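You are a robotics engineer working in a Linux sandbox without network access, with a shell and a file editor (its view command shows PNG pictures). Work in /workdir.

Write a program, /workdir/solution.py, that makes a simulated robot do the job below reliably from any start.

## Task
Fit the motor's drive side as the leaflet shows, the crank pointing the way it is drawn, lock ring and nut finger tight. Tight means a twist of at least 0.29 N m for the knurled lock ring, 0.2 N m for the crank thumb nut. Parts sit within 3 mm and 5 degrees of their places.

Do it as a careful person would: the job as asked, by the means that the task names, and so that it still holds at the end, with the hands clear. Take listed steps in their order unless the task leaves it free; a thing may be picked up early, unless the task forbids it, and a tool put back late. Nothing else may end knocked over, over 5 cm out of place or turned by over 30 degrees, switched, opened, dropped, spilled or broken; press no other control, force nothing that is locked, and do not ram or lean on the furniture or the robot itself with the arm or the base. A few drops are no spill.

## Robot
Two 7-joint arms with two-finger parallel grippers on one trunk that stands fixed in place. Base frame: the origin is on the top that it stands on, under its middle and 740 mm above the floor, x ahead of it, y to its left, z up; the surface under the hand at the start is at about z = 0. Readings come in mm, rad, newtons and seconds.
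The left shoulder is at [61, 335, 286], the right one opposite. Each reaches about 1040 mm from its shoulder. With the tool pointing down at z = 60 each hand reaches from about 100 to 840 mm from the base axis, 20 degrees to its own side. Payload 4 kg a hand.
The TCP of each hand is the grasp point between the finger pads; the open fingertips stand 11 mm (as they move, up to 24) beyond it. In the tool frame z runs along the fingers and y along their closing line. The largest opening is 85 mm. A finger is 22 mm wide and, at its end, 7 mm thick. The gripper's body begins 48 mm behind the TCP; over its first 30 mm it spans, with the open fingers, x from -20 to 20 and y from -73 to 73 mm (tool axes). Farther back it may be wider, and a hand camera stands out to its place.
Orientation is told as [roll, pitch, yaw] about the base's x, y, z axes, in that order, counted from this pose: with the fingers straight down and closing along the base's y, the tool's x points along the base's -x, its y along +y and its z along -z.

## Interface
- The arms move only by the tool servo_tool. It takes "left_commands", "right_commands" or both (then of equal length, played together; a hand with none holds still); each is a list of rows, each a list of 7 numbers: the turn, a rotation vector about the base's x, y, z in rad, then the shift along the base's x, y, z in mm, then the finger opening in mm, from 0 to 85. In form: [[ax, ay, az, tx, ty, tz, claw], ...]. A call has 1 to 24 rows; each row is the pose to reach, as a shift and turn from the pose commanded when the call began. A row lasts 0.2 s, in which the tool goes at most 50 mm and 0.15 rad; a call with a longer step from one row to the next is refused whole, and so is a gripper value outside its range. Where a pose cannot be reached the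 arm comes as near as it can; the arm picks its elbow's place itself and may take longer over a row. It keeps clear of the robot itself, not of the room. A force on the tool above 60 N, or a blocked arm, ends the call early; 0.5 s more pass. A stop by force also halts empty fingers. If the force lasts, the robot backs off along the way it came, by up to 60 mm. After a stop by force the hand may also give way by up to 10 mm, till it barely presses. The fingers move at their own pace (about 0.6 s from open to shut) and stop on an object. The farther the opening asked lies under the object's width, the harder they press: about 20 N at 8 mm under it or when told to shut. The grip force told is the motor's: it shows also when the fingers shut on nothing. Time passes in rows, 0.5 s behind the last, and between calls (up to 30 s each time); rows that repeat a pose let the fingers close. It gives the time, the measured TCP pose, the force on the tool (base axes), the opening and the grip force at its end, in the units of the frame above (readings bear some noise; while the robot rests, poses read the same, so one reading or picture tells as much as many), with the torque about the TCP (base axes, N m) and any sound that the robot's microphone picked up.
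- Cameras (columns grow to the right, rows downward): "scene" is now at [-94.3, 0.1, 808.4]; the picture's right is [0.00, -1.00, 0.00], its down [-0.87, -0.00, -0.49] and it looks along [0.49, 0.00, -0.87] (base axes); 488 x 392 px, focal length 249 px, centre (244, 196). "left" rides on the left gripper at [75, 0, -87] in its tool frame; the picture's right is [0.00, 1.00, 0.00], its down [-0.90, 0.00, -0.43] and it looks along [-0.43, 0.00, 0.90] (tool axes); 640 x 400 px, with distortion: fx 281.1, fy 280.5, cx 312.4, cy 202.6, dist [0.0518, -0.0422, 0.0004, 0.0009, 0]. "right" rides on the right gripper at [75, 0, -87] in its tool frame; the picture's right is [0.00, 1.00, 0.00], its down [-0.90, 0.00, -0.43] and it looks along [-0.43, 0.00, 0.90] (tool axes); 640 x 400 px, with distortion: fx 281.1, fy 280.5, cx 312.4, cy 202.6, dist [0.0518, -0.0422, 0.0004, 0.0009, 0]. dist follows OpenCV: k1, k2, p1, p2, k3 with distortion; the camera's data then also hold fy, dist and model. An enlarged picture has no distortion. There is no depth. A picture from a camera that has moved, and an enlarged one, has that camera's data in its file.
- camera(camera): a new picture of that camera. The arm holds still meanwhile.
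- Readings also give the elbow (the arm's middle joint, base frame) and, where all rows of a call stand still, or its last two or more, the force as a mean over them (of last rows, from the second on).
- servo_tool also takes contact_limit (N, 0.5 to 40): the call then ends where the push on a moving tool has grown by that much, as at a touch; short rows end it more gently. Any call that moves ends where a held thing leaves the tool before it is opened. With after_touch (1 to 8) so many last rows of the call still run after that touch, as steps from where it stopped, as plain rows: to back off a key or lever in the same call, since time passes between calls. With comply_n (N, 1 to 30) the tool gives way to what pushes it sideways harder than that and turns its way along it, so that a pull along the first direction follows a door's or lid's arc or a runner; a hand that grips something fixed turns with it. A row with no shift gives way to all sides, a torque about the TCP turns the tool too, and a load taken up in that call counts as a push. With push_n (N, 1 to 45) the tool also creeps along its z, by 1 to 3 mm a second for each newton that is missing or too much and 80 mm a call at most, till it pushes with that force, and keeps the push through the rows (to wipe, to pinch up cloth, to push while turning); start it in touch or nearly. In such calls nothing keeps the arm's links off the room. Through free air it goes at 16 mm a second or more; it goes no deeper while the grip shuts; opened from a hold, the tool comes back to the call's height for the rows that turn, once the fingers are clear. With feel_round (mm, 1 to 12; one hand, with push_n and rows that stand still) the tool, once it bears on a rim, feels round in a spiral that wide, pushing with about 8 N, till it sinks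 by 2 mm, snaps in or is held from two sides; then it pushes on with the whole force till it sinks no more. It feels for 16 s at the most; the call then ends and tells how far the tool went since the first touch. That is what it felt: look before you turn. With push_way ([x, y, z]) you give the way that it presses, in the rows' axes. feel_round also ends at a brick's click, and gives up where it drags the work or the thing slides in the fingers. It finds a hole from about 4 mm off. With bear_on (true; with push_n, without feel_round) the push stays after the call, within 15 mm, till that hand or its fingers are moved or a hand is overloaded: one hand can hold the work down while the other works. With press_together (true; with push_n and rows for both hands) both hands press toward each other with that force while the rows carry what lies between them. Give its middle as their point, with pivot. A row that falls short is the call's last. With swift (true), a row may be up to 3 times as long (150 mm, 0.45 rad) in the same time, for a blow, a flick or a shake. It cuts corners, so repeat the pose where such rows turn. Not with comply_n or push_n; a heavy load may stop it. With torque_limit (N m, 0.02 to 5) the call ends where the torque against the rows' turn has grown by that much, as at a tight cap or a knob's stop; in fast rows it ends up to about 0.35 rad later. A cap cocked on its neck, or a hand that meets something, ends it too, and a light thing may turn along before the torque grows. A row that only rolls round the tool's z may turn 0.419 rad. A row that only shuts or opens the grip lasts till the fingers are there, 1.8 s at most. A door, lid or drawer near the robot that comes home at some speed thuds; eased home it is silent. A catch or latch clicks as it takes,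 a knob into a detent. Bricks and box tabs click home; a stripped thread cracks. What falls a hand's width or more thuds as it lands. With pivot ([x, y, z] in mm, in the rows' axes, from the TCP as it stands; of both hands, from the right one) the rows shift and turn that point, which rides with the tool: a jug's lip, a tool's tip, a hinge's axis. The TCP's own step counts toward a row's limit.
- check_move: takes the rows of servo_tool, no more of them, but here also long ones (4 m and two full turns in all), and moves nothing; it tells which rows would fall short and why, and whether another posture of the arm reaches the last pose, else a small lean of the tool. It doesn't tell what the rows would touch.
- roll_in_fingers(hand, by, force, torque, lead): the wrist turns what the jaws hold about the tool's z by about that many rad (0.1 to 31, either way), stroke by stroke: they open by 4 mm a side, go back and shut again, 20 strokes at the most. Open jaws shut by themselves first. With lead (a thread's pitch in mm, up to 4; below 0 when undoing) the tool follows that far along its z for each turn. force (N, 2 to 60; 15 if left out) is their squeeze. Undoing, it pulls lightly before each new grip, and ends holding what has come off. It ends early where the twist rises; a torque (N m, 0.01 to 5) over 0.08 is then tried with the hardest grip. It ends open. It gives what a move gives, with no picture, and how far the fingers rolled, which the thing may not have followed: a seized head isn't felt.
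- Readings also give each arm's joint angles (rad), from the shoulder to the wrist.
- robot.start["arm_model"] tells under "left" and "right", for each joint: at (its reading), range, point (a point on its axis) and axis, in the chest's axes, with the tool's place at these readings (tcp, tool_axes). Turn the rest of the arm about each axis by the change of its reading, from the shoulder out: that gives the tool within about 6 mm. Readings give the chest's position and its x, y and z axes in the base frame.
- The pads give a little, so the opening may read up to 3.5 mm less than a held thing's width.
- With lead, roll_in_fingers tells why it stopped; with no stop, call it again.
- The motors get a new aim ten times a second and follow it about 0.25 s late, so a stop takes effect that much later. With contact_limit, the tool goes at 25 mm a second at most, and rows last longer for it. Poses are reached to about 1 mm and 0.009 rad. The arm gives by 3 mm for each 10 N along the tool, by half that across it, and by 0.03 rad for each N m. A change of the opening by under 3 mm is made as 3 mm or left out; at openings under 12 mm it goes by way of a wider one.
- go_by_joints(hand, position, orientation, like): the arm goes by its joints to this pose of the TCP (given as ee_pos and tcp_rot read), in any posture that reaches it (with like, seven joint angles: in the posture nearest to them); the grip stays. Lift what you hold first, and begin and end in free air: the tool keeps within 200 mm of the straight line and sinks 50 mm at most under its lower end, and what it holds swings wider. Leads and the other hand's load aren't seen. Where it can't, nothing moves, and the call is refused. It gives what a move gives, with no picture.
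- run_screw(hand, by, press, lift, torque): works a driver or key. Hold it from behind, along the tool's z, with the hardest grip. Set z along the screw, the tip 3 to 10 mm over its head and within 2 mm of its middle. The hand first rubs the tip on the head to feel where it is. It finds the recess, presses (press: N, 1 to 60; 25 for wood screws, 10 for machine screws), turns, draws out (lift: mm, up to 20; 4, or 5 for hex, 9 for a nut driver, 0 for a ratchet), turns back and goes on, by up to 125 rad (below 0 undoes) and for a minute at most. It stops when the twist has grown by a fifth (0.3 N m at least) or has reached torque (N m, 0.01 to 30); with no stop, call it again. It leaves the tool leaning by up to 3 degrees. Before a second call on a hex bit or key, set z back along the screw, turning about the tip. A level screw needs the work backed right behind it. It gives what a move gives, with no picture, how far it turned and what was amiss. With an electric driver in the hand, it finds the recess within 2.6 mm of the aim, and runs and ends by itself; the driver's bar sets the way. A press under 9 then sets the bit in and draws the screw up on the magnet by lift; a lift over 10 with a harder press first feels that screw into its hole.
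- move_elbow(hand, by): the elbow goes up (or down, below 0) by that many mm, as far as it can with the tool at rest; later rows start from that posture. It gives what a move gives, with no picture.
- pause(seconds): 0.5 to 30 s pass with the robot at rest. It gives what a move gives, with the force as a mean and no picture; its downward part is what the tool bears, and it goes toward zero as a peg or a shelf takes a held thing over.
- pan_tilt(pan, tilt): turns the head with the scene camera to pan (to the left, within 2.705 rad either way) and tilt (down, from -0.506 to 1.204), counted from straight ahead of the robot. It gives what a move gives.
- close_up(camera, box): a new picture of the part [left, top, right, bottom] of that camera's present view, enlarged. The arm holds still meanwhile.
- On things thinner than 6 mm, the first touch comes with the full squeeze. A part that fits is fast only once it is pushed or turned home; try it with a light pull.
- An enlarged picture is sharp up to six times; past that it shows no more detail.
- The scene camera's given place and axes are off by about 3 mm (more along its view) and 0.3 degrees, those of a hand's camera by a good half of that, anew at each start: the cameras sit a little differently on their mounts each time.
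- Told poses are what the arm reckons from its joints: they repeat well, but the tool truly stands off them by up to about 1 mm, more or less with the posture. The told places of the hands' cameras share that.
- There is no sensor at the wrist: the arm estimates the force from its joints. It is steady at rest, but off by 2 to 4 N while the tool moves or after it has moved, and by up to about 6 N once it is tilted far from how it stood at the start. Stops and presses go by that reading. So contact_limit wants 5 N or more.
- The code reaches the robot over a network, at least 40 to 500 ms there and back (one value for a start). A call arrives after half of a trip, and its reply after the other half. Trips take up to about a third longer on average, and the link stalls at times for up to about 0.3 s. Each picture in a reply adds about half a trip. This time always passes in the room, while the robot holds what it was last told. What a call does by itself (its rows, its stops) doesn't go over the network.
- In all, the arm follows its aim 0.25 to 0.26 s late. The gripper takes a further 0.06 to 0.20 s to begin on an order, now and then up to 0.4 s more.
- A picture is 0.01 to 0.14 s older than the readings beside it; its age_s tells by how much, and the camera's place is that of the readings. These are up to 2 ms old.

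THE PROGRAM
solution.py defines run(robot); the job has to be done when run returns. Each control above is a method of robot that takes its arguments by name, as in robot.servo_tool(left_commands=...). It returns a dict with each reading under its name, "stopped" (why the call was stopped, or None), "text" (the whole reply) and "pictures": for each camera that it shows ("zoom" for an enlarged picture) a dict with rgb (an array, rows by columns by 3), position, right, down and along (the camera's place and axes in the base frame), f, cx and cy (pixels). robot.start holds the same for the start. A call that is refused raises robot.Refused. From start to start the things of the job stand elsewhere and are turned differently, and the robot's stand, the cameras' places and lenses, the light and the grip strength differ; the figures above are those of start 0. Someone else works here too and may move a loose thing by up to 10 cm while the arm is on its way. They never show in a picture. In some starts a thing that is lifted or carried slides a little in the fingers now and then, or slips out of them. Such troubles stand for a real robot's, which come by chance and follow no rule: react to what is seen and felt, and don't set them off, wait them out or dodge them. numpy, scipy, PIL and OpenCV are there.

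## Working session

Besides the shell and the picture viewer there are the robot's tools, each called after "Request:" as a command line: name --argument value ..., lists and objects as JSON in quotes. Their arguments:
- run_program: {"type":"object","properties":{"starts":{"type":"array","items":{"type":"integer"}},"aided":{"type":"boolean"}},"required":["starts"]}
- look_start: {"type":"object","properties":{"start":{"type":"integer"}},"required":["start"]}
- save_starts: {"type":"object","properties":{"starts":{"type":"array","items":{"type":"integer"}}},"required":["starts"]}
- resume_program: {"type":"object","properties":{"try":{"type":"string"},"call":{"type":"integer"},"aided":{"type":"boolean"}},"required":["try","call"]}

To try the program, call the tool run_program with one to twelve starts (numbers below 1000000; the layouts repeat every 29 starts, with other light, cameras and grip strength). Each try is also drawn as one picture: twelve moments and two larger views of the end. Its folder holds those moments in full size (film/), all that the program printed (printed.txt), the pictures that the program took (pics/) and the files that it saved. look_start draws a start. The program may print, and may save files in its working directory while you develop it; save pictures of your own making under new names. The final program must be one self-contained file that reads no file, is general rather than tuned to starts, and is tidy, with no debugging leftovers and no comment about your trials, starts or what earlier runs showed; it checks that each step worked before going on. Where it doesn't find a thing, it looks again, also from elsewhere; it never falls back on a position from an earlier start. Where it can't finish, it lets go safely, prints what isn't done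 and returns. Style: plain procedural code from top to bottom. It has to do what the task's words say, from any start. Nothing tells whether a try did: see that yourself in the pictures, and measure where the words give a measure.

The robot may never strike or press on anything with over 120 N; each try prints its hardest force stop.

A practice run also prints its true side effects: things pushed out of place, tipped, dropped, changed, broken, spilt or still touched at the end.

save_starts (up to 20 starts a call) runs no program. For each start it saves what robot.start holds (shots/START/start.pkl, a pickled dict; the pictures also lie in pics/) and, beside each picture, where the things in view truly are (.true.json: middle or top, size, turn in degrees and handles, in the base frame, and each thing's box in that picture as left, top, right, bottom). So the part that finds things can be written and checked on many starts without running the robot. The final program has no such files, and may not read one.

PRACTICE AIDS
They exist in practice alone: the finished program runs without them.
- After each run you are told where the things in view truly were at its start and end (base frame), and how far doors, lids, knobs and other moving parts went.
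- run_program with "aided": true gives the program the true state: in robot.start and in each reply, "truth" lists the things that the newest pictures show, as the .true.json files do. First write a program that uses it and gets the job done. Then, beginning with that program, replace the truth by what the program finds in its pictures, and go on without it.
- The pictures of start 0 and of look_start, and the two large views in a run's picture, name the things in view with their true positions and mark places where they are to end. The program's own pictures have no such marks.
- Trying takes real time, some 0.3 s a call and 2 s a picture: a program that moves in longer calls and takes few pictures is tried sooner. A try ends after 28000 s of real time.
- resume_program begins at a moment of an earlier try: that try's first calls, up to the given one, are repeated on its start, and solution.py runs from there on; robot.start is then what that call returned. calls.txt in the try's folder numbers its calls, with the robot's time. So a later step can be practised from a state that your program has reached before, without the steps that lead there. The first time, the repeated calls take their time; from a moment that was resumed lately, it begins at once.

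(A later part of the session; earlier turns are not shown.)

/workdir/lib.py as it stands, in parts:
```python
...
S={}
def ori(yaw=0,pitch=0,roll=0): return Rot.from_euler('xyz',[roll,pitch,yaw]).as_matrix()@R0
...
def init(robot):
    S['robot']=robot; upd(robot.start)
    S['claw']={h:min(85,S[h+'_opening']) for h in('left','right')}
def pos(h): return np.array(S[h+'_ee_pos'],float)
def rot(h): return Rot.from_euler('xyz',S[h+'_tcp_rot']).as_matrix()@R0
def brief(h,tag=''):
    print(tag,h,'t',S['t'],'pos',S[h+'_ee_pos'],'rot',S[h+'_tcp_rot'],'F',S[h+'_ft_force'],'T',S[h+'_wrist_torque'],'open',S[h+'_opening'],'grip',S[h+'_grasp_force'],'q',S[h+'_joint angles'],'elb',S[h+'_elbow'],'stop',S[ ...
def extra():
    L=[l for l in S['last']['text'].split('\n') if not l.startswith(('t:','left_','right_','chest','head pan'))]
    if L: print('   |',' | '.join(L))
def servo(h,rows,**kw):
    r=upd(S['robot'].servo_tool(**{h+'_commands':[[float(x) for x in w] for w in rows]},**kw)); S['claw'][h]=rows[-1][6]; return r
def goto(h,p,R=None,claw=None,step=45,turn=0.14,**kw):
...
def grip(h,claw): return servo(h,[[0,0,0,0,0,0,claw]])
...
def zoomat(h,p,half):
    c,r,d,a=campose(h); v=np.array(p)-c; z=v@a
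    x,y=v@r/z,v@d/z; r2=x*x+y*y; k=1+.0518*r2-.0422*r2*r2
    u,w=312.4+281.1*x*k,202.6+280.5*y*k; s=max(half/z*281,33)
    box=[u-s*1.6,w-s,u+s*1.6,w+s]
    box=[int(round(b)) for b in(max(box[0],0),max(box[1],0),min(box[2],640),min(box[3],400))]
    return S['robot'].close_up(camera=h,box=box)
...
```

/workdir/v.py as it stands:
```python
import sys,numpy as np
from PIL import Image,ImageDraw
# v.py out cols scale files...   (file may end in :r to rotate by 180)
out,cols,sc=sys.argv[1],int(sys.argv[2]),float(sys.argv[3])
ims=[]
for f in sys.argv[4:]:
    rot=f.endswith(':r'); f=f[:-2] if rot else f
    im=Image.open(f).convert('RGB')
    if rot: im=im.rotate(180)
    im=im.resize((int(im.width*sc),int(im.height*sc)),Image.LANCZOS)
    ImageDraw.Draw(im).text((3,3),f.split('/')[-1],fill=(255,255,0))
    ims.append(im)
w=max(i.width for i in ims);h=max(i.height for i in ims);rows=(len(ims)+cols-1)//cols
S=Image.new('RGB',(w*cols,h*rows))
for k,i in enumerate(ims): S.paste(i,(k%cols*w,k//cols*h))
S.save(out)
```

View /workdir/pics/a.png

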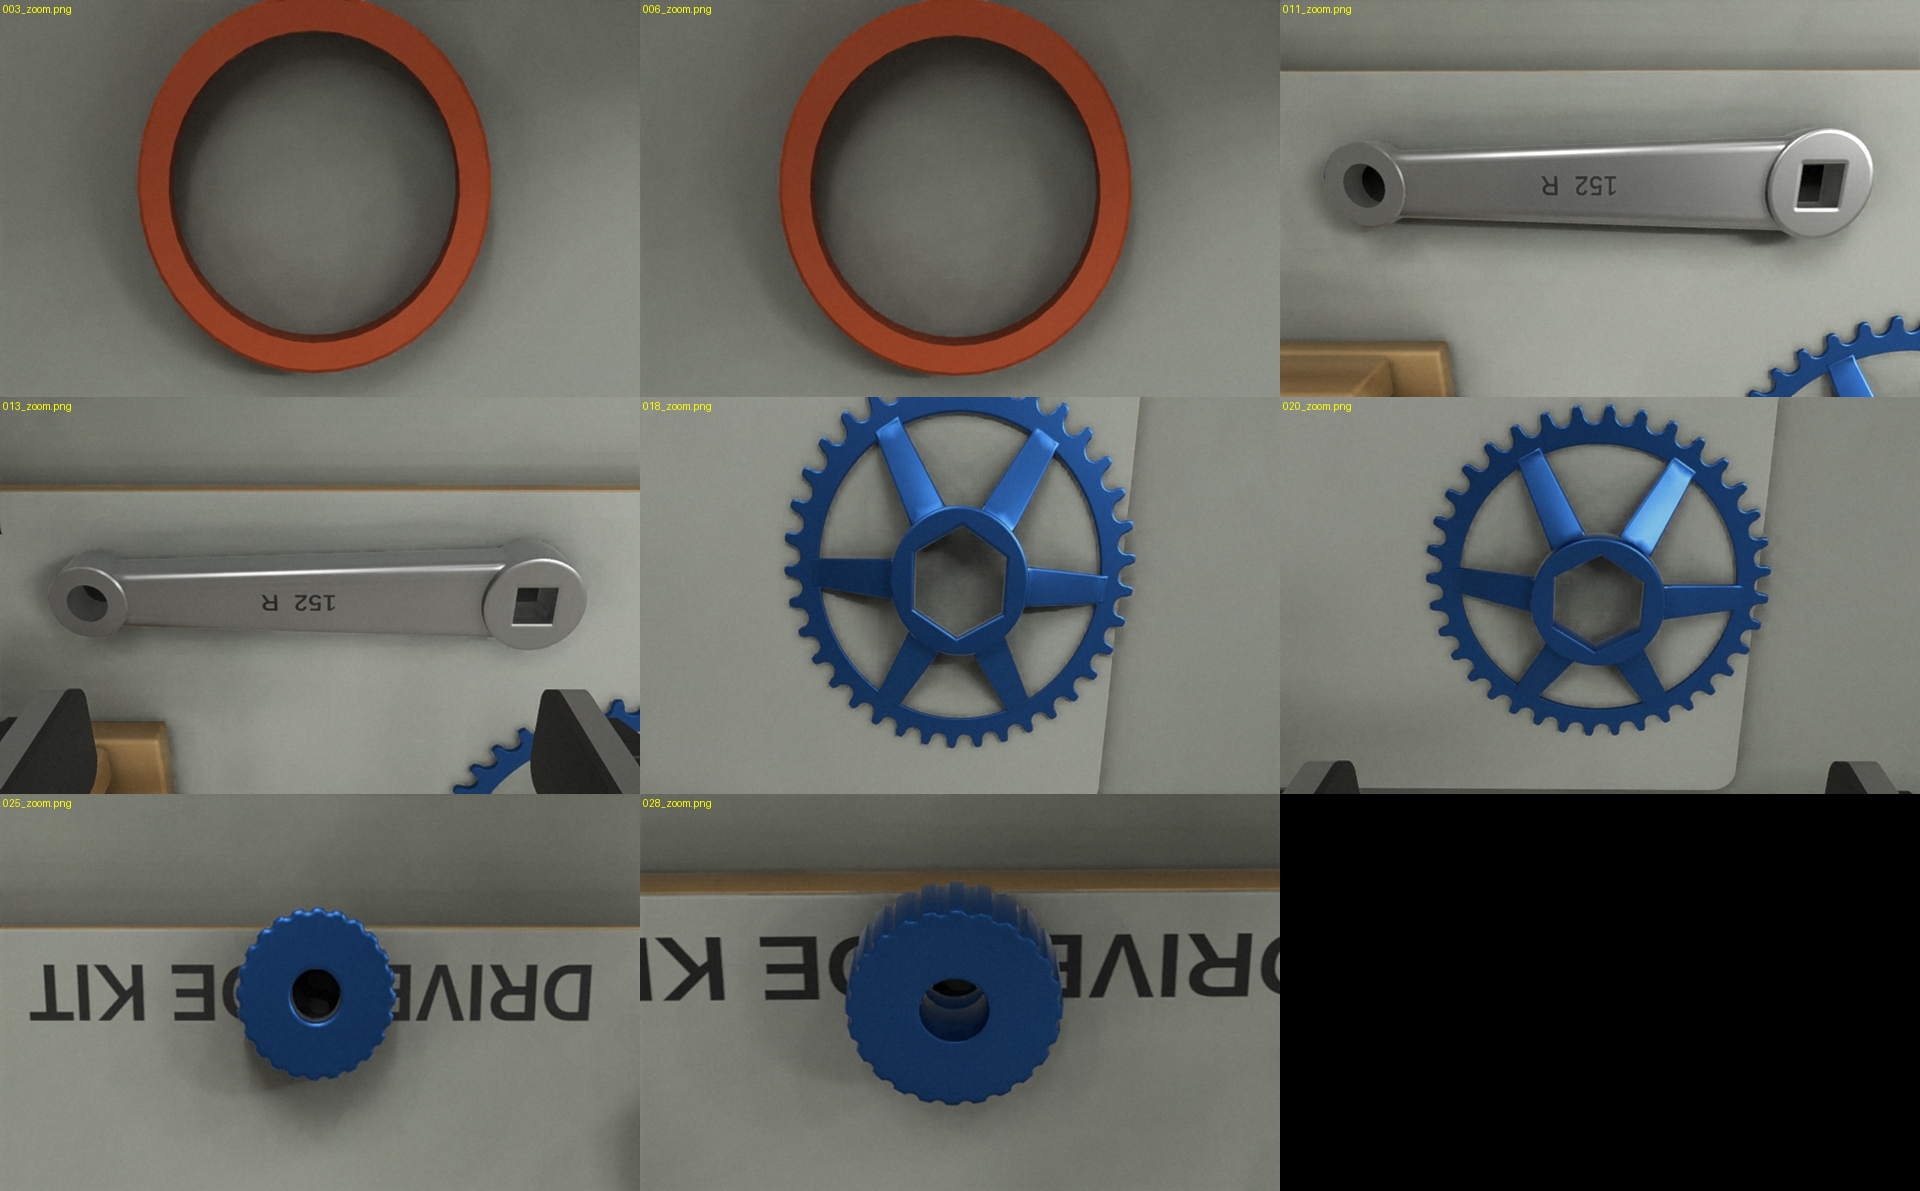

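View /workdir/pics/b.png

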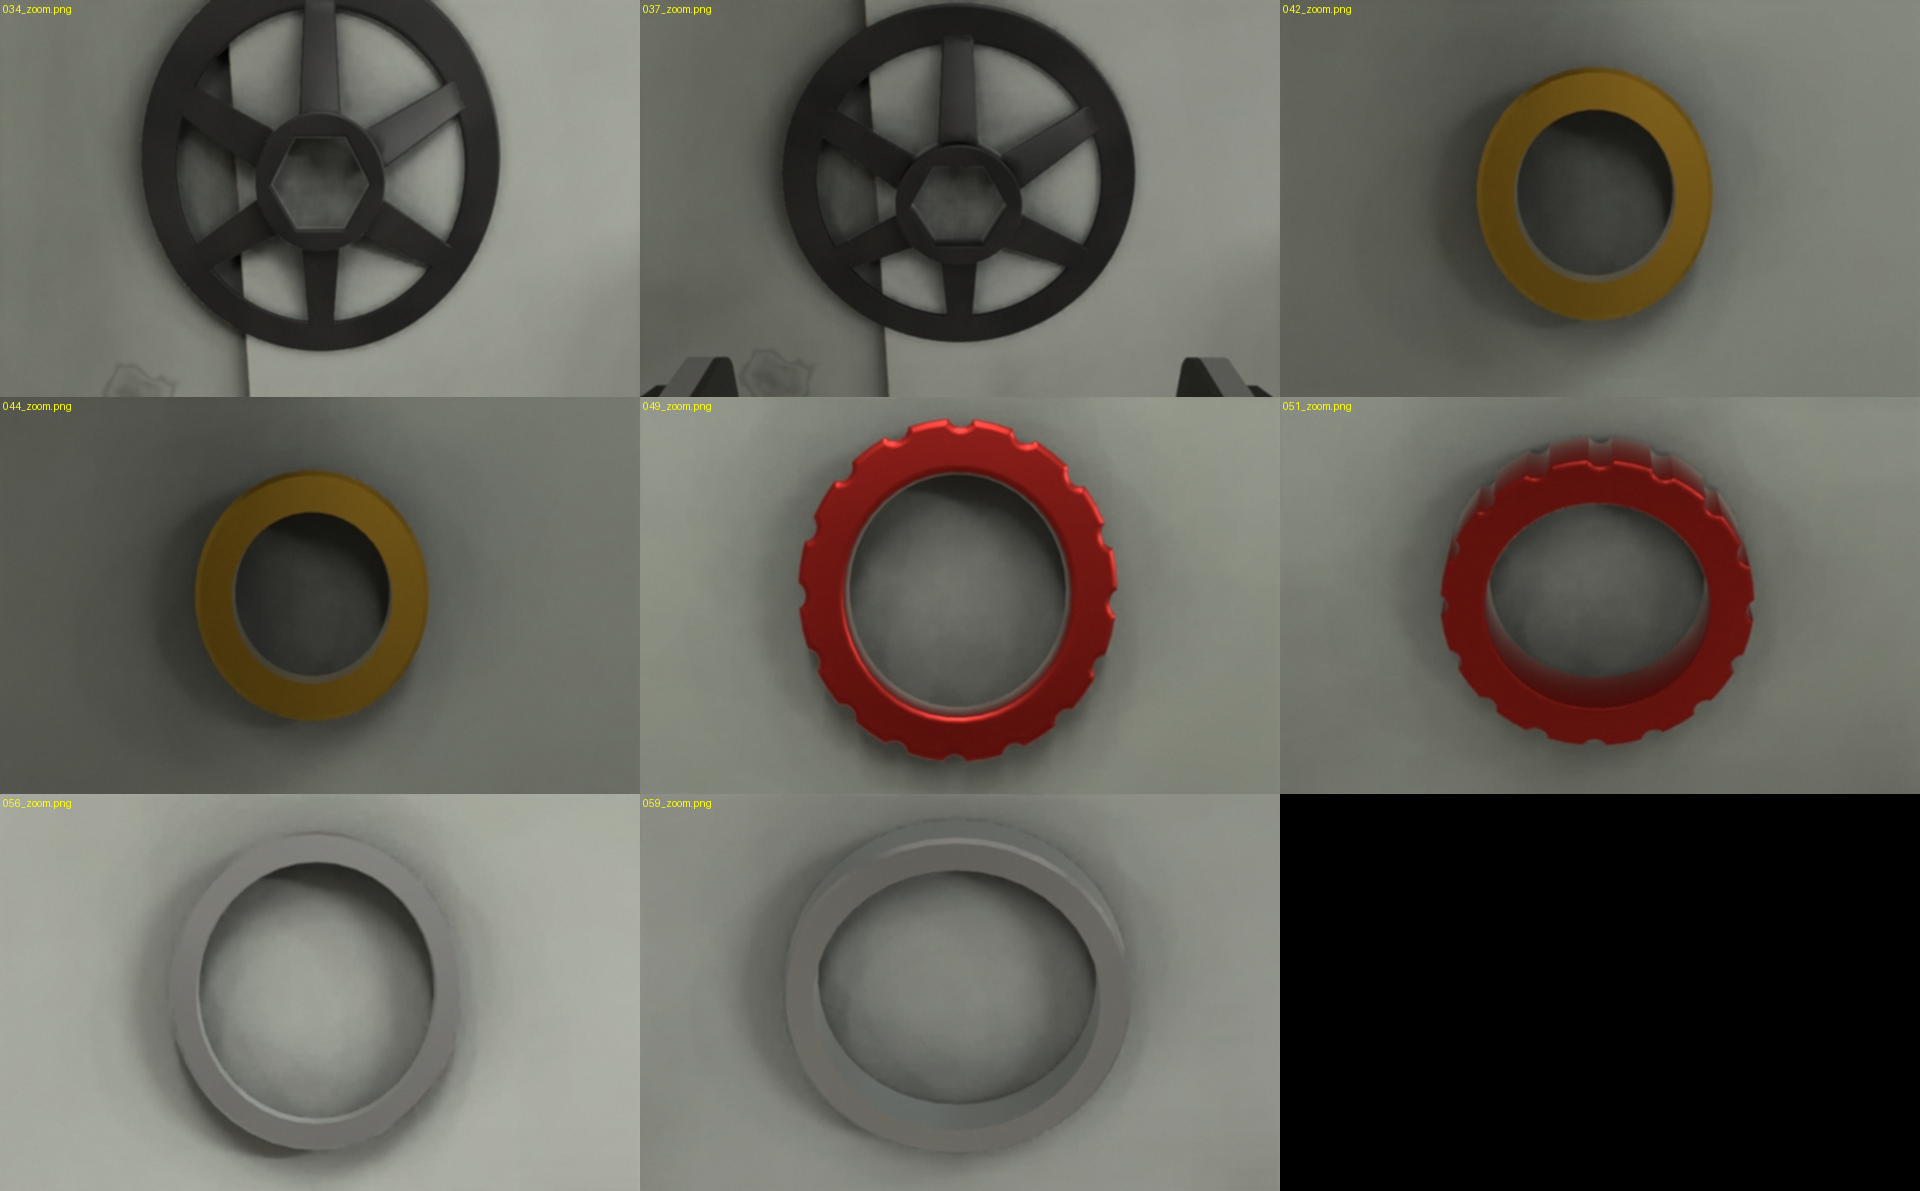

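View /workdir/pics/c.png

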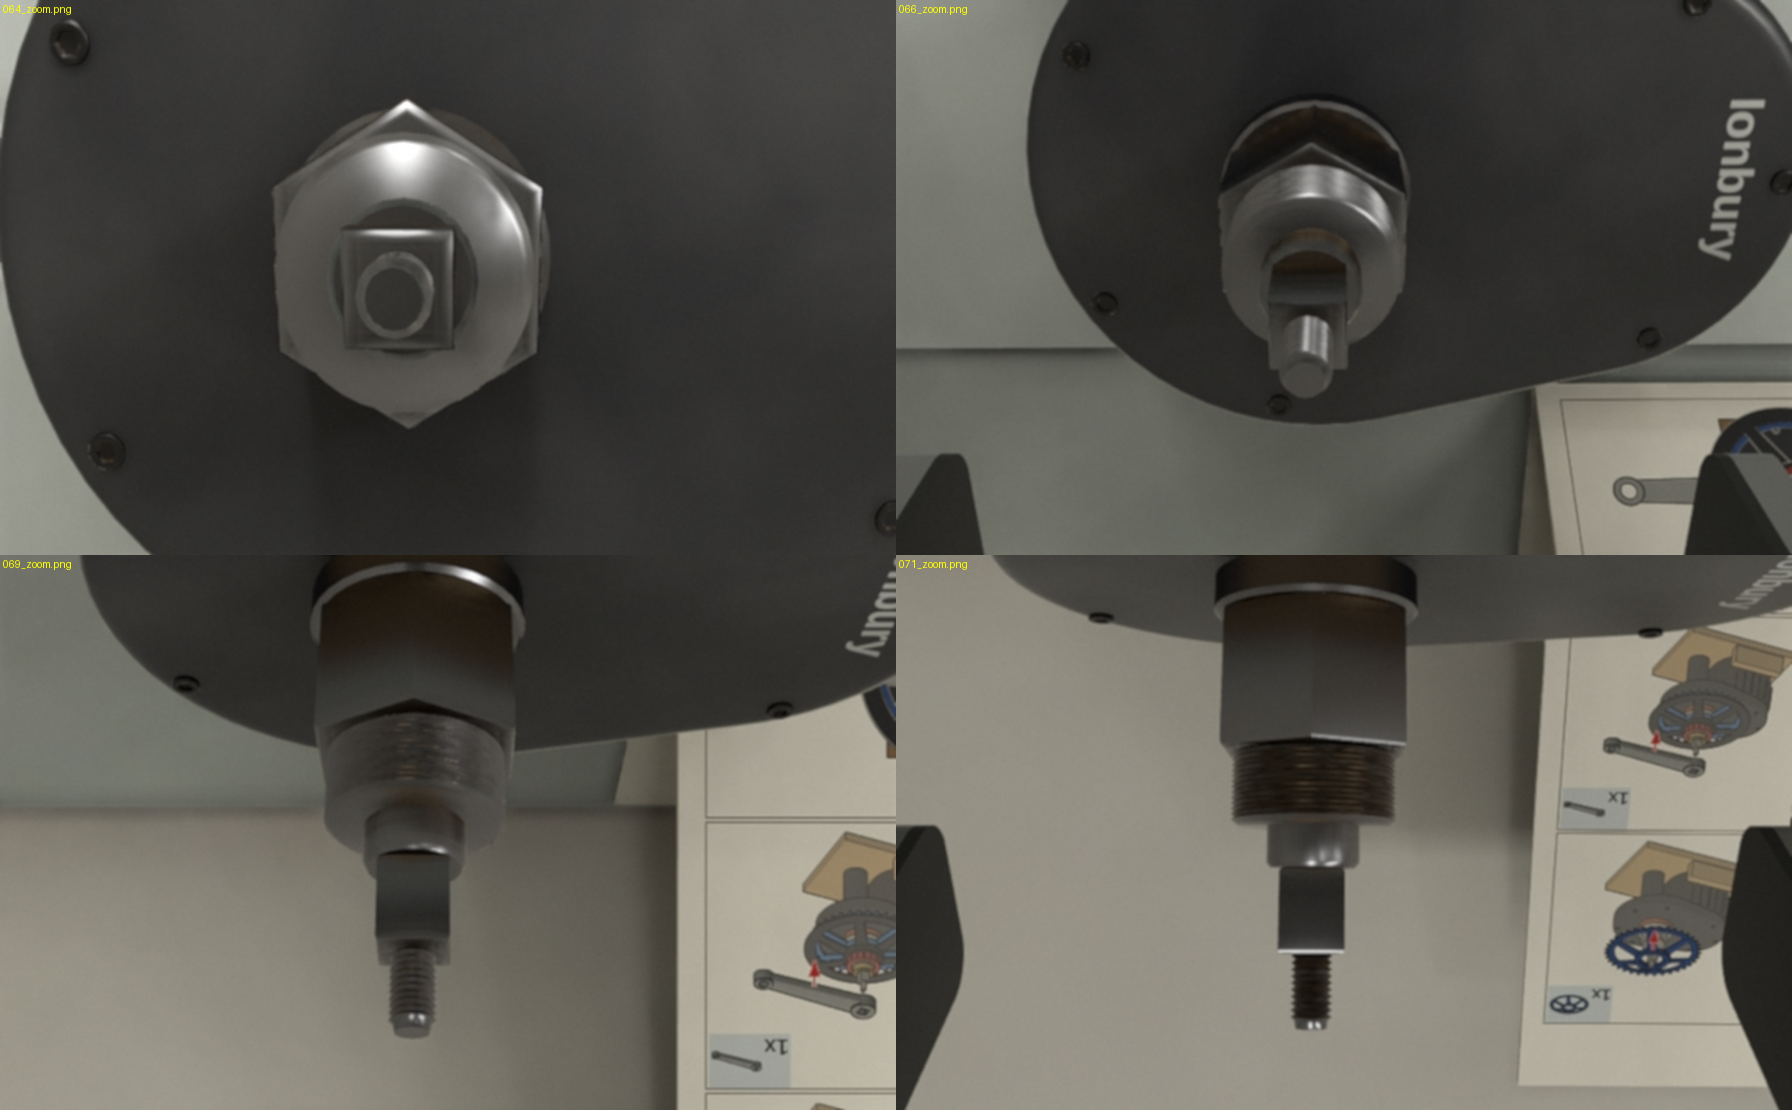

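```bash
cd /workdir; cat > tl.py <<'E'
import json,numpy as np,cv2
from PIL import Image
def load(f):
    f=f.replace('.png','')
    p=json.load(open(f+'.json'))
    p={k:(np.array(v,float) if isinstance(v,list) else v) for k,v in p.items()}
    p['rgb']=np.array(Image.open(f+'.png').convert('RGB'))
    return p
def proj(p,X):
    v=np.asarray(X,float)-p['position']; z=v@p['along']; x=v@p['right']/z; y=v@p['down']/z
    if 'dist' in p:
        k1,k2,p1,p2,_=p['dist']; r2=x*x+y*y; k=1+k1*r2+k2*r2*r2
        x,y=x*k+2*p1*x*y+p2*(r2+2*x*x),y*k+p1*(r2+2*y*y)+2*p2*x*y
    return np.stack([p['cx']+p['f']*x,p['cy']+p.get('fy',p['f'])*y],-1)
def ortho(p,o,ex,ey,hx,hy,s):
    u,v=np.meshgrid(np.arange(-hx,hx,1/s),np.arange(-hy,hy,1/s))
    X=np.array(o,float)+u[...,None]*np.array(ex,float)+v[...,None]*np.array(ey,float)
    m=proj(p,X).astype(np.float32)-0.5
    return cv2.remap(p['rgb'],m[...,0],m[...,1],cv2.INTER_CUBIC)
def grid(im,hx,hy,s,step=5,ox=0,oy=0,sy=1):
    im=im.copy()
    for x in range(-int(hx//step)*step,int(hx)+1,step):
        cv2.line(im,(int((x+hx)*s),0),(int((x+hx)*s),12),(0,255,0),1); cv2.putText(im,str(x+ox),(int((x+hx)*s)-8,24),0,.35,(0,255,0),1)
        for y in range(-int(hy//step)*step,int(hy)+1,step): cv2.circle(im,(int((x+hx)*s),int((y+hy)*s)),1,(0,255,0),-1)
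    for y in range(-int(hy//step)*step,int(hy)+1,step):
        cv2.putText(im,str(sy*y+oy),(0,int((y+hy)*s)+4),0,.35,(0,255,0),1)
    return im
def gam(im,g=0.6): return (255*(im/255.)**g).astype(np.uint8)
E
cat > m1.py <<'E'
from tl import *
P='runs/004_start0/pics/'
a=load(P+'071_zoom');b=load(P+'064_zoom')
print(a['position'],b['position'])
A=grid(gam(ortho(a,[405,-35,165],[0,-1,0],[0,0,-1],40,55,9)),40,55,9,5,0,165,-1)
B=grid(gam(ortho(b,[405,-35,162],[0,-1,0],[-1,0,0],30,27.5,18)),30,27.5,18)
Image.fromarray(np.hstack([A,B])).save('pics/a.png')
E
python3 m1.py
```

```text
[184.1 -30.1 195.1] [394.3 -29.5 378.3]
```

View /workdir/pics/a.png

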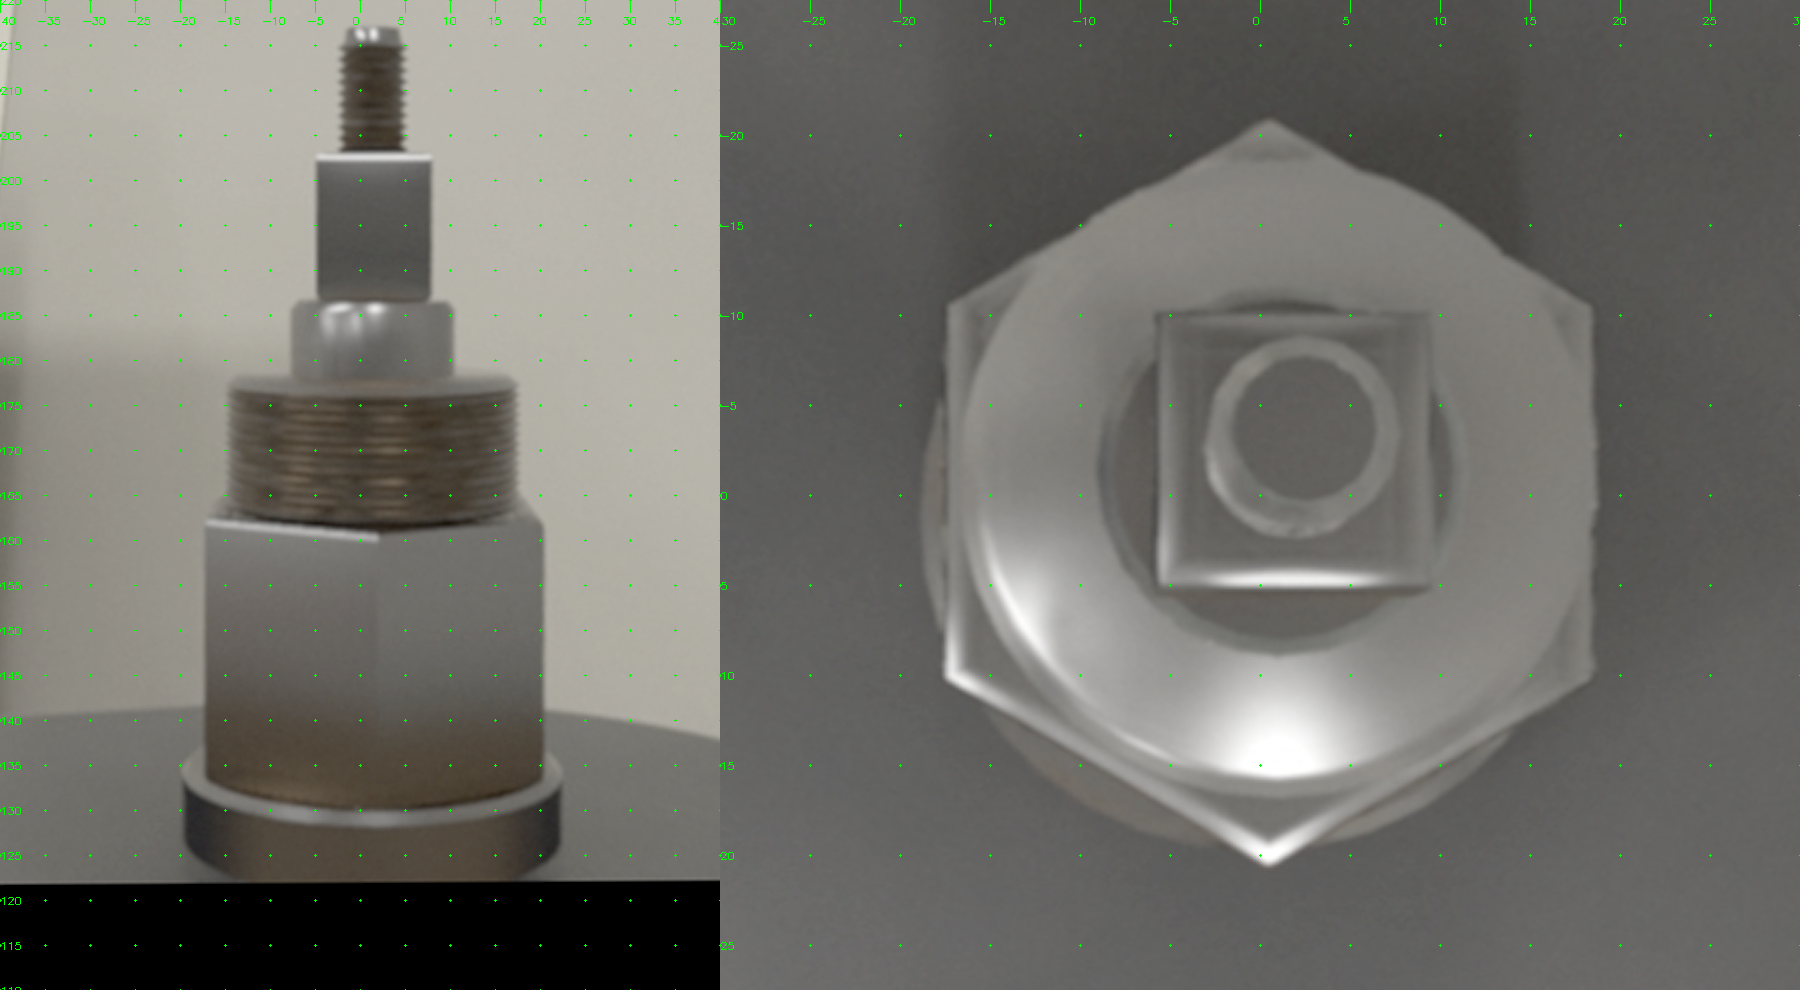

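```bash
cd /workdir; cat > m1.py <<'E'
from tl import *
P='runs/004_start0/pics/'
def o(n,c,h,s,st=5,g=.6): return grid(gam(ortho(load(P+n+'_zoom'),c,[0,-1,0],[-1,0,0],h,h,s),g),h,h,s,st)
A=np.hstack([o('003',[134,231,9],30,8),o('056',[285,-140,18],30,8),o('049',[127,-134,11],30,8),o('042',[165,-300,9],20,12)])
B=np.hstack([o('025',[251,-9,23],20,12),o('011',[275,225,27],20,12),o('011',[275,73,25],20,12),o('018',[400,279,32],30,8)])
Image.fromarray(np.vstack([A,B])).save('pics/a.png')
A=np.hstack([o('020',[400,279,12],90,5,10),o('037',[361,-331,12],90,5,10,.5)])
Image.fromarray(A).save('pics/b.png')
E
python3 m1.py
```

```text
(no output)
```

View /workdir/pics/a.png

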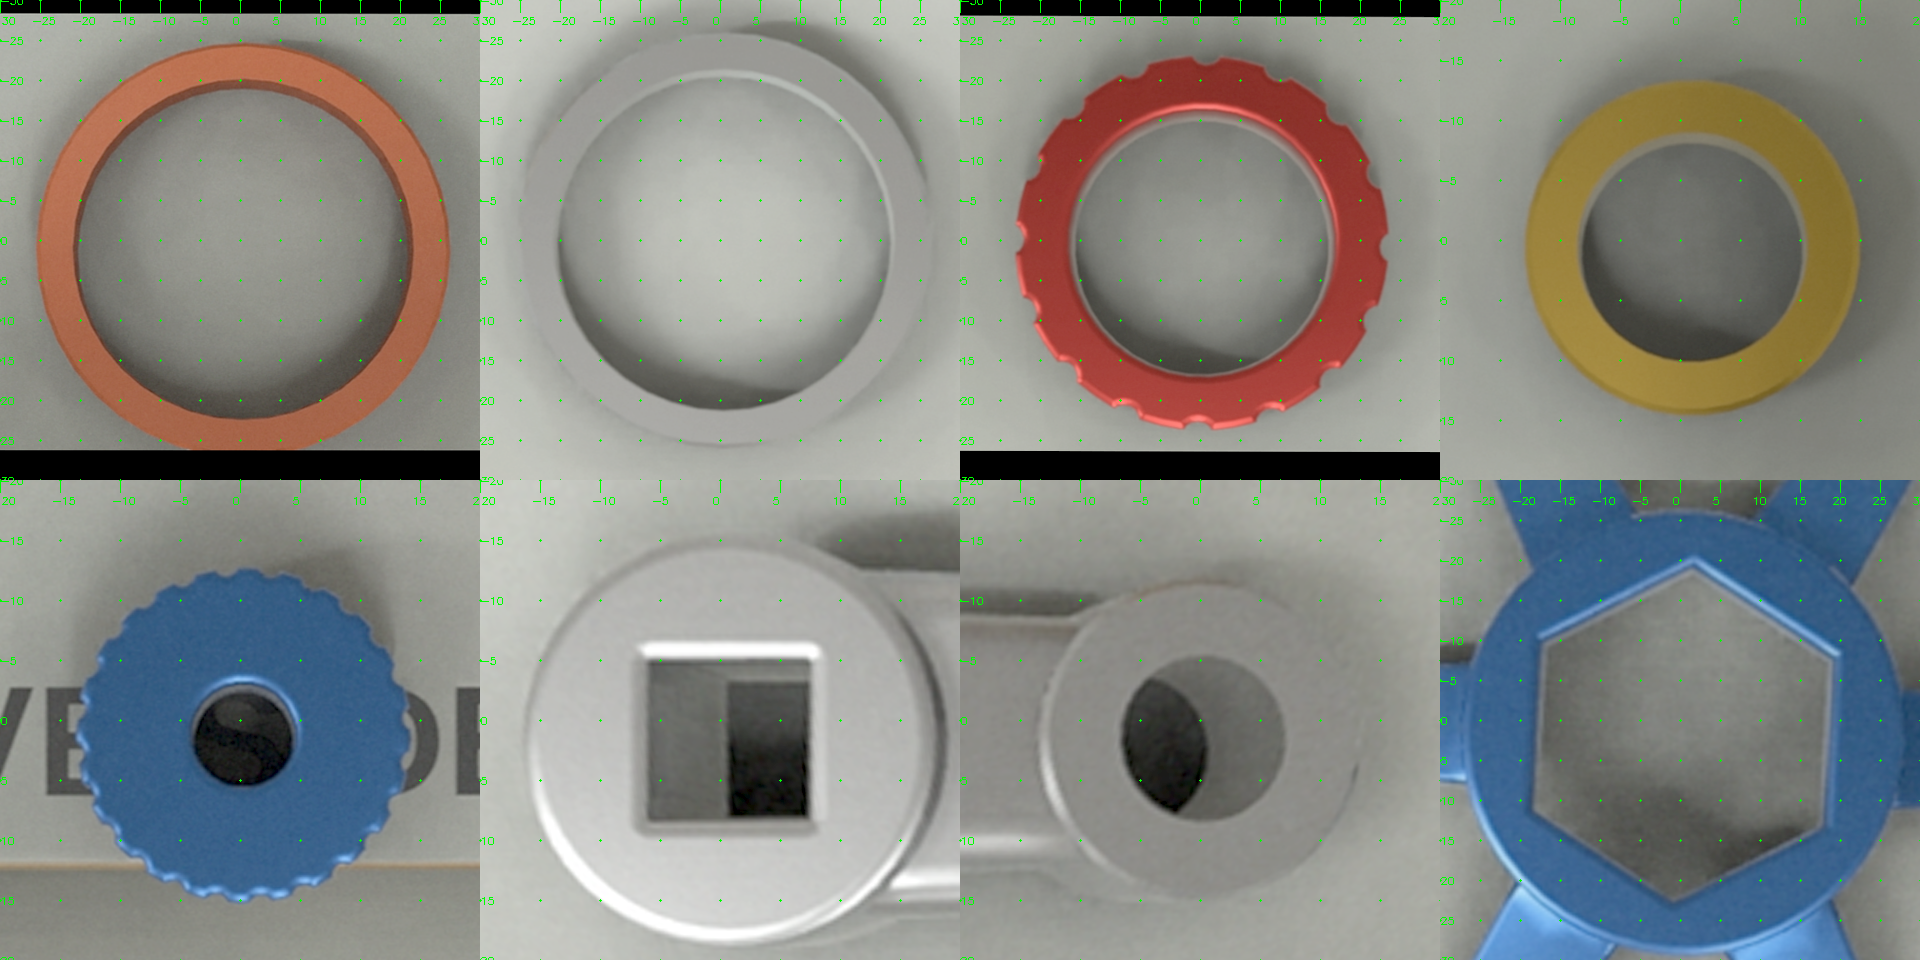

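View /workdir/pics/b.png

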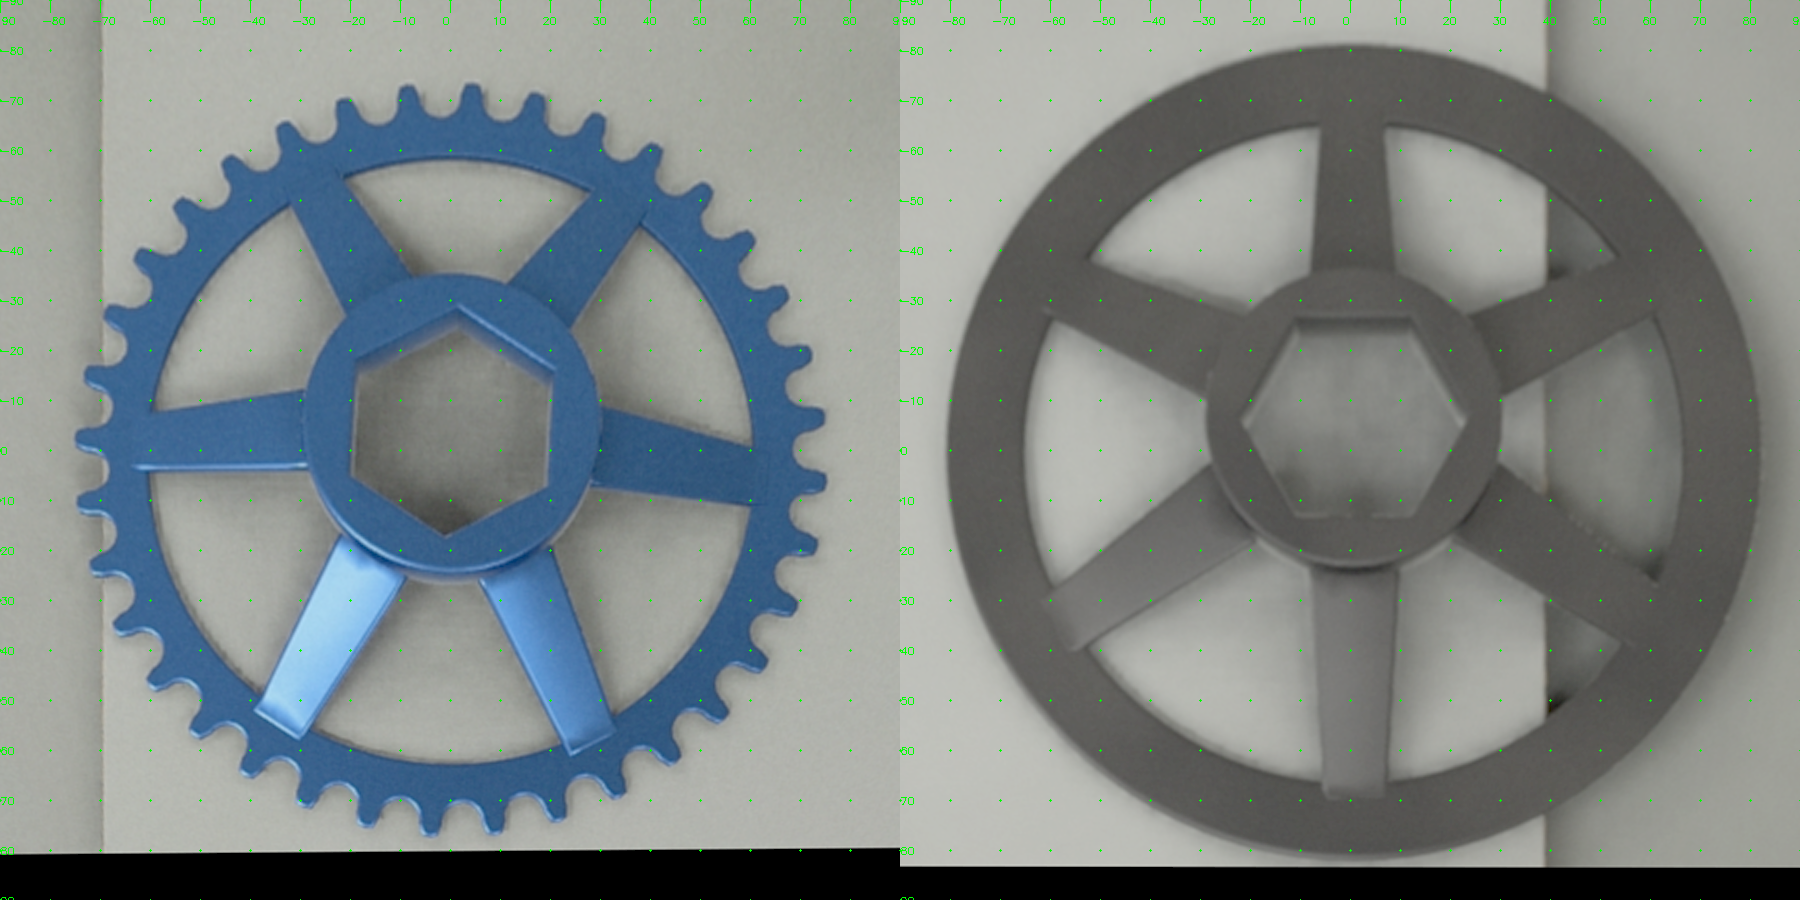

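```bash
cd /workdir; cat >> lib.py <<'E'
def fine(h,p,R,n=4,tol=0.15,v=True):
    for i in range(n):
        e=np.array(p)-pos(h); w=Rot.from_matrix(R@rot(h).T).as_rotvec()
        if v: print('  err',e.round(2),w.round(4))
        if np.linalg.norm(e[:2])<tol and np.linalg.norm(w)<0.003: break
        servo(h,[[*w,*e,S['claw'][h]]])
def down(h,d,lim=5,step=2,**kw):
    n=int(min(24,np.ceil(d/step)))
    return servo(h,[[0,0,0,0,0,-d*(i+1)/n,S['claw'][h]] for i in range(n)],contact_limit=lim,**kw)
E
cat > e1.py <<'E'
def run(robot):
    init(robot); h='right'; R=ori(-0.5)
    goto(h,[220,-60,300],R); goto(h,[200,-70,50],R)
    for c in (85,70,55,40,27,10,0):
        goto(h,[200,-70,32],R,c); fine(h,[200,-70,32],R)
        down(h,30,5,1.3); print('claw',c,S[h+'_opening'],pos(h),S[h+'_ft_force'],S['stopped'])
    goto(h,[200,-70,80],R,70)
    goto(h,[285,-140,80],R); fine(h,[285,-140,40],R); zoomat(h,[285,-140,18],35)
    fine(h,[285,-140,30],R); grip(h,40); brief(h); extra()
    goto(h,[285,-140,80],R); brief(h); zoomat(h,pos(h)-[0,0,15],35); robot.camera(camera=h)
    goto(h,[285,-140,260],R); goto(h,[405.5,-35.5,260],R); fine(h,[405.5,-35.5,190],R);brief(h); zoomat(h,pos(h)-[0,0,5],35)
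    down(h,25,5,1.1); brief(h); extra(); zoomat(h,pos(h)-[0,0,5],35)
E
cat lib.py e1.py > solution.py
```

```text
(no output)
```

Request:
run_program --starts '[0]' --aided true

```text
start 0: the program crashed; ended at 79 s after 51 calls; force stops 0; side effects: none; picture: runs/005_start0/film.png
truly, at the start (base frame, mm): dust seal middle [134.0, 231.0, 5.0], turned -19.0 degrees; chainring spacer middle [285.0, -140.0, 14.0], turned -90.0 degrees; dished chainring middle [400.0, 279.0, 21.0], turned 87.0 degrees; chain guard middle [361.0, -331.0, 20.0], turned 120.0 degrees; spindle bush middle [165.0, -300.0, 5.0], turned 49.0 degrees; short crank middle [275.0, 151.0, 18.0], turned -90.0 degrees; knurled lock ring middle [127.0, -134.0, 6.0], turned -114.0 degrees; crank thumb nut middle [251.0, -9.0, 16.0], turned -114.0 degrees; cradled motor middle [405.0, -5.0, 113.0], turned -90.0 degrees; drive kit board middle [375.0, -10.0, 5.0], turned -90.0 degrees; motor leaflet middle [625.0, 256.0, 133.0], turned -90.0 degrees
truly, at the end (base frame, mm): dust seal middle [134.0, 231.0, 5.0], turned -19.0 degrees; chainring spacer middle [285.0, -140.0, 14.0], turned -90.0 degrees; dished chainring middle [400.0, 279.0, 21.0], turned 87.0 degrees; chain guard middle [361.0, -331.0, 20.0], turned 120.0 degrees; spindle bush middle [165.0, -300.0, 5.0], turned 49.0 degrees; short crank middle [275.0, 151.0, 18.0], turned -90.0 degrees; knurled lock ring middle [127.0, -134.0, 6.0], turned -114.0 degrees; crank thumb nut middle [251.0, -9.0, 16.0], turned -114.0 degrees; cradled motor middle [405.0, -5.0, 113.0], turned -90.0 degrees; drive kit board middle [375.0, -10.0, 5.0], turned -90.0 degrees; motor leaflet middle [625.0, 256.0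, 133.0], turned -90.0 degrees
.    -0.001]
  err [ 0.1 -0.7  0.1] [ 0.     0.    -0.001]
  err [-0.1  0.5  0. ] [ 0.     0.    -0.001]
  err [ 0.  -0.6 -0.2] [0.    0.    0.008]
claw 10 10.3 [199.6 -70.4  24.2] [-1.1, -1.2, 0.9] stopped in row 8 (right hand): the force on the tool changed by as much as was asked; the commanded pose now lies on the row's line, as far along as the tool got
  err [-0.1  0.1  0.1] [ 0.0018 -0.001  -0.001 ]
claw 0 0.0 [200.4 -70.2  23.7] [-0.6, -1.5, 1.0] stopped in row 9 (right hand): the force on the tool changed by as much as was asked; the commanded pose now lies on the row's line, as far along as the tool got
  err [ -0.3   0.  -39.9] [-0.0068 -0.002   0.004 ]
  err [ 1.1 -0.3 -1.3] [ 0.0058  0.0002 -0.003 ]
  err [-0.1 -0.1  1.1] [-0.0027 -0.0008 -0.001 ]
  err [-0.1 -0.1 -8.9] [-0.0027 -0.0008 -0.001 ]
 right t 72.8 pos [284.9, -140.2, 40.1] rot [0.0, 0.0, -0.497] F [-1.2, -1.7, 2.7] T [0.15, 0.02, -0.14] open 40.8 grip 1.5 q [0.318, 0.585, -0.506, 2.332, 0.773, 0.391, 1.159] elb [279.9, -263.9, 639.1] stop None
   | right joints allow a turn about the tool's z of: [6.283, -2.443]
 right t 74.0 pos [285.6, -139.3, 79.5] rot [0.002, 0.0, -0.506] F [-0.2, -1.7, -1.4] T [0.22, 0.03, -0.09] open 40.4 grip 0.0 q [0.185, 0.496, -0.674, 2.293, 0.627, 0.532, 1.281] elb [255.0, -300.0, 658.1] stop None
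  err [ -0.5  -0.3 -69.8] [ 0.003 -0.005 -0.001]
Traceback (most recent call last):
  File "solution.py", line 64, in run
    goto(h,[285,-140,260],R); goto(h,[405.5,-35.5,260],R); fine(h,[405.5,-35.5,190],R);brief(h); zoomat(h,pos(h)-[0,0,5],35)
                                                           ~~~~^^^^^^^^^^^^^^^^^^^^^^^
  File "solution.py", line 50, in fine
    servo(h,[[*w,*e,S['claw'][h]]])
    ~~~~~^^^^^^^^^^^^^^^^^^^^^^^^^^
  File "solution.py", line 22, in servo
    r=upd(S['robot'].servo_tool(**{h+'_commands':[[float(x) for x in w] for w in rows]},**kw)); S['claw'][h]=rows[-1][6]; return r
          ~~~~~~~~~~~~~~~~~~~~~^^^^^^^^^^^^^^^^^^^^^^^^^^^^^^^^^^^^^^^^^^^^^^^^^^^^^^^^^^^^^^
Refused: row 1 steps farther than a row can; nothing moved
```

```bash
cd /workdir; R=$(ls -d runs/*|tail -1); cut -c1-300 $R/printed.txt | head -48; python3 v.py pics/a.png 3 1 $(ls $R/pics/*.png | tail -5)
```

```text
  err [-0.6 -0.3  0.6] [ 0.0007 -0.0049  0.003 ]
  err [ 0.3 -0.4 -0.7] [ 0.0006  0.0053 -0.006 ]
  err [ 0.2 -0.5  0.7] [ 0.0008 -0.0027  0.003 ]
  err [ 0.3  0.8 -0.4] [ 0.0008 -0.0027  0.003 ]
claw 85 85.2 [199.8 -69.5  10.8] [0.2, 0.3, 1.6] stopped in row 19 (right hand): the force on the tool changed by as much as was asked; the commanded pose now lies on the row's line, as far along as the tool got
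  err [ 0.1  0.1 -0.4] [-0.0052  0.0051  0.003 ]
  err [-1.2 -0.1 -0.2] [ 0.0043 -0.0046 -0.006 ]
  err [0.5 0.6 0.4] [-0.0044  0.0024  0.003 ]
  err [ 1.1 -0.3  0.5] [ 0.0008 -0.0027  0.004 ]
claw 70 70.3 [201.  -69.6  16.1] [-0.8, -1.5, 1.1] stopped in row 16 (right hand): the force on the tool changed by as much as was asked; the commanded pose now lies on the row's line, as far along as the tool got
  err [-0.1  0.7 -0.2] [-0.0018  0.001  -0.001 ]
  err [ 0.3 -0.6  0.1] [-0.0018  0.001  -0.001 ]
  err [ 0.3 -0.5  0. ] [-0.0018  0.001  -0.001 ]
  err [-1.   0.8 -0.1] [0.0085 0.001  0.001 ]
claw 55 55.6 [199.3 -69.9  20. ] [-0.7, -0.3, 0.9] stopped in row 12 (right hand): the force on the tool changed by as much as was asked; the commanded pose now lies on the row's line, as far along as the tool got
  err [-0.4 -0.4  0.6] [0.    0.    0.001]
  err [-0.3  0.9 -0.4] [0.    0.    0.001]
  err [ 1.1 -0.4 -0.4] [ 0.     0.    -0.001]
  err [ 0.  -0.1  0.8] [ 0.     0.    -0.001]
claw 40 40.4 [200.7 -69.7  22.4] [-0.8, -0.6, 0.0] stopped in row 9 (right hand): the force on the tool changed by as much as was asked; the commanded pose now lies on the row's line, as far along as the tool got
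  err [ 0.7 -0.1  0.2] [0.    0.    0.001]
  err [-0.3 -0.1  0.2] [0.    0.    0.001]
  err [-0.3  0.   0.2] [ 0.     0.    -0.001]
  err [-0.2  0.  -0.3] [0.    0.    0.001]
claw 27 27.6 [199.6 -70.1  23.6] [-0.4, -1.3, -0.4] stopped in row 9 (right hand): the force on the tool changed by as much as was asked; the commanded pose now lies on the row's line, as far along as the tool got
  err [-0.2  0.6  0. ] [ 0.     0.    -0.001]
  err [ 0.1 -0.7  0.1] [ 0.     0.    -0.001]
  err [-0.1  0.5  0. ] [ 0.     0.    -0.001]
  err [ 0.  -0.6 -0.2] [0.    0.    0.008]
claw 10 10.3 [199.6 -70.4  24.2] [-1.1, -1.2, 0.9] stopped in row 8 (right hand): the force on the tool changed by as much as was asked; the commanded pose now lies on the row's line, as far along as the tool got
  err [-0.1  0.1  0.1] [ 0.0018 -0.001  -0.001 ]
claw 0 0.0 [200.4 -70.2  23.7] [-0.6, -1.5, 1.0] stopped in row 9 (right hand): the force on the tool changed by as much as was asked; the commanded pose now lies on the row's line, as far along as the tool got
  err [ -0.3   0.  -39.9] [-0.0068 -0.002   0.004 ]
  err [ 1.1 -0.3 -1.3] [ 0.0058  0.0002 -0.003 ]
  err [-0.1 -0.1  1.1] [-0.0027 -0.0008 -0.001 ]
  err [-0.1 -0.1 -8.9] [-0.0027 -0.0008 -0.001 ]
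 right t 72.8 pos [284.9, -140.2, 40.1] rot [0.0, 0.0, -0.497] F [-1.2, -1.7, 2.7] T [0.15, 0.02, -0.14] open 40.8 grip 1.5 q [0.318, 0.585, -0.506, 2.332, 0.773, 0.391, 1.159] elb [279.9, -263.9, 639.1] stop None
   | right joints allow a turn about the tool's z of: [6.283, -2.443]
 right t 74.0 pos [285.6, -139.3, 79.5] rot [0.002, 0.0, -0.506] F [-0.2, -1.7, -1.4] T [0.22, 0.03, -0.09] open 40.4 grip 0.0 q [0.185, 0.496, -0.674, 2.293, 0.627, 0.532, 1.281] elb [255.0, -300.0, 658.1] stop None
  err [ -0.5  -0.3 -69.8] [ 0.003 -0.005 -0.001]
Traceback (most recent call last):
  File "solution.py", line 64, in run
    goto(h,[285,-140,260],R); goto(h,[405.5,-35.5,260],R); fine(h,[405.5,-35.5,190],R);brief(h); zoomat(h,pos(h)-[0,0,5],35)
                                                           ~~~~^^^^^^^^^^^^^^^^^^^^^^^
```

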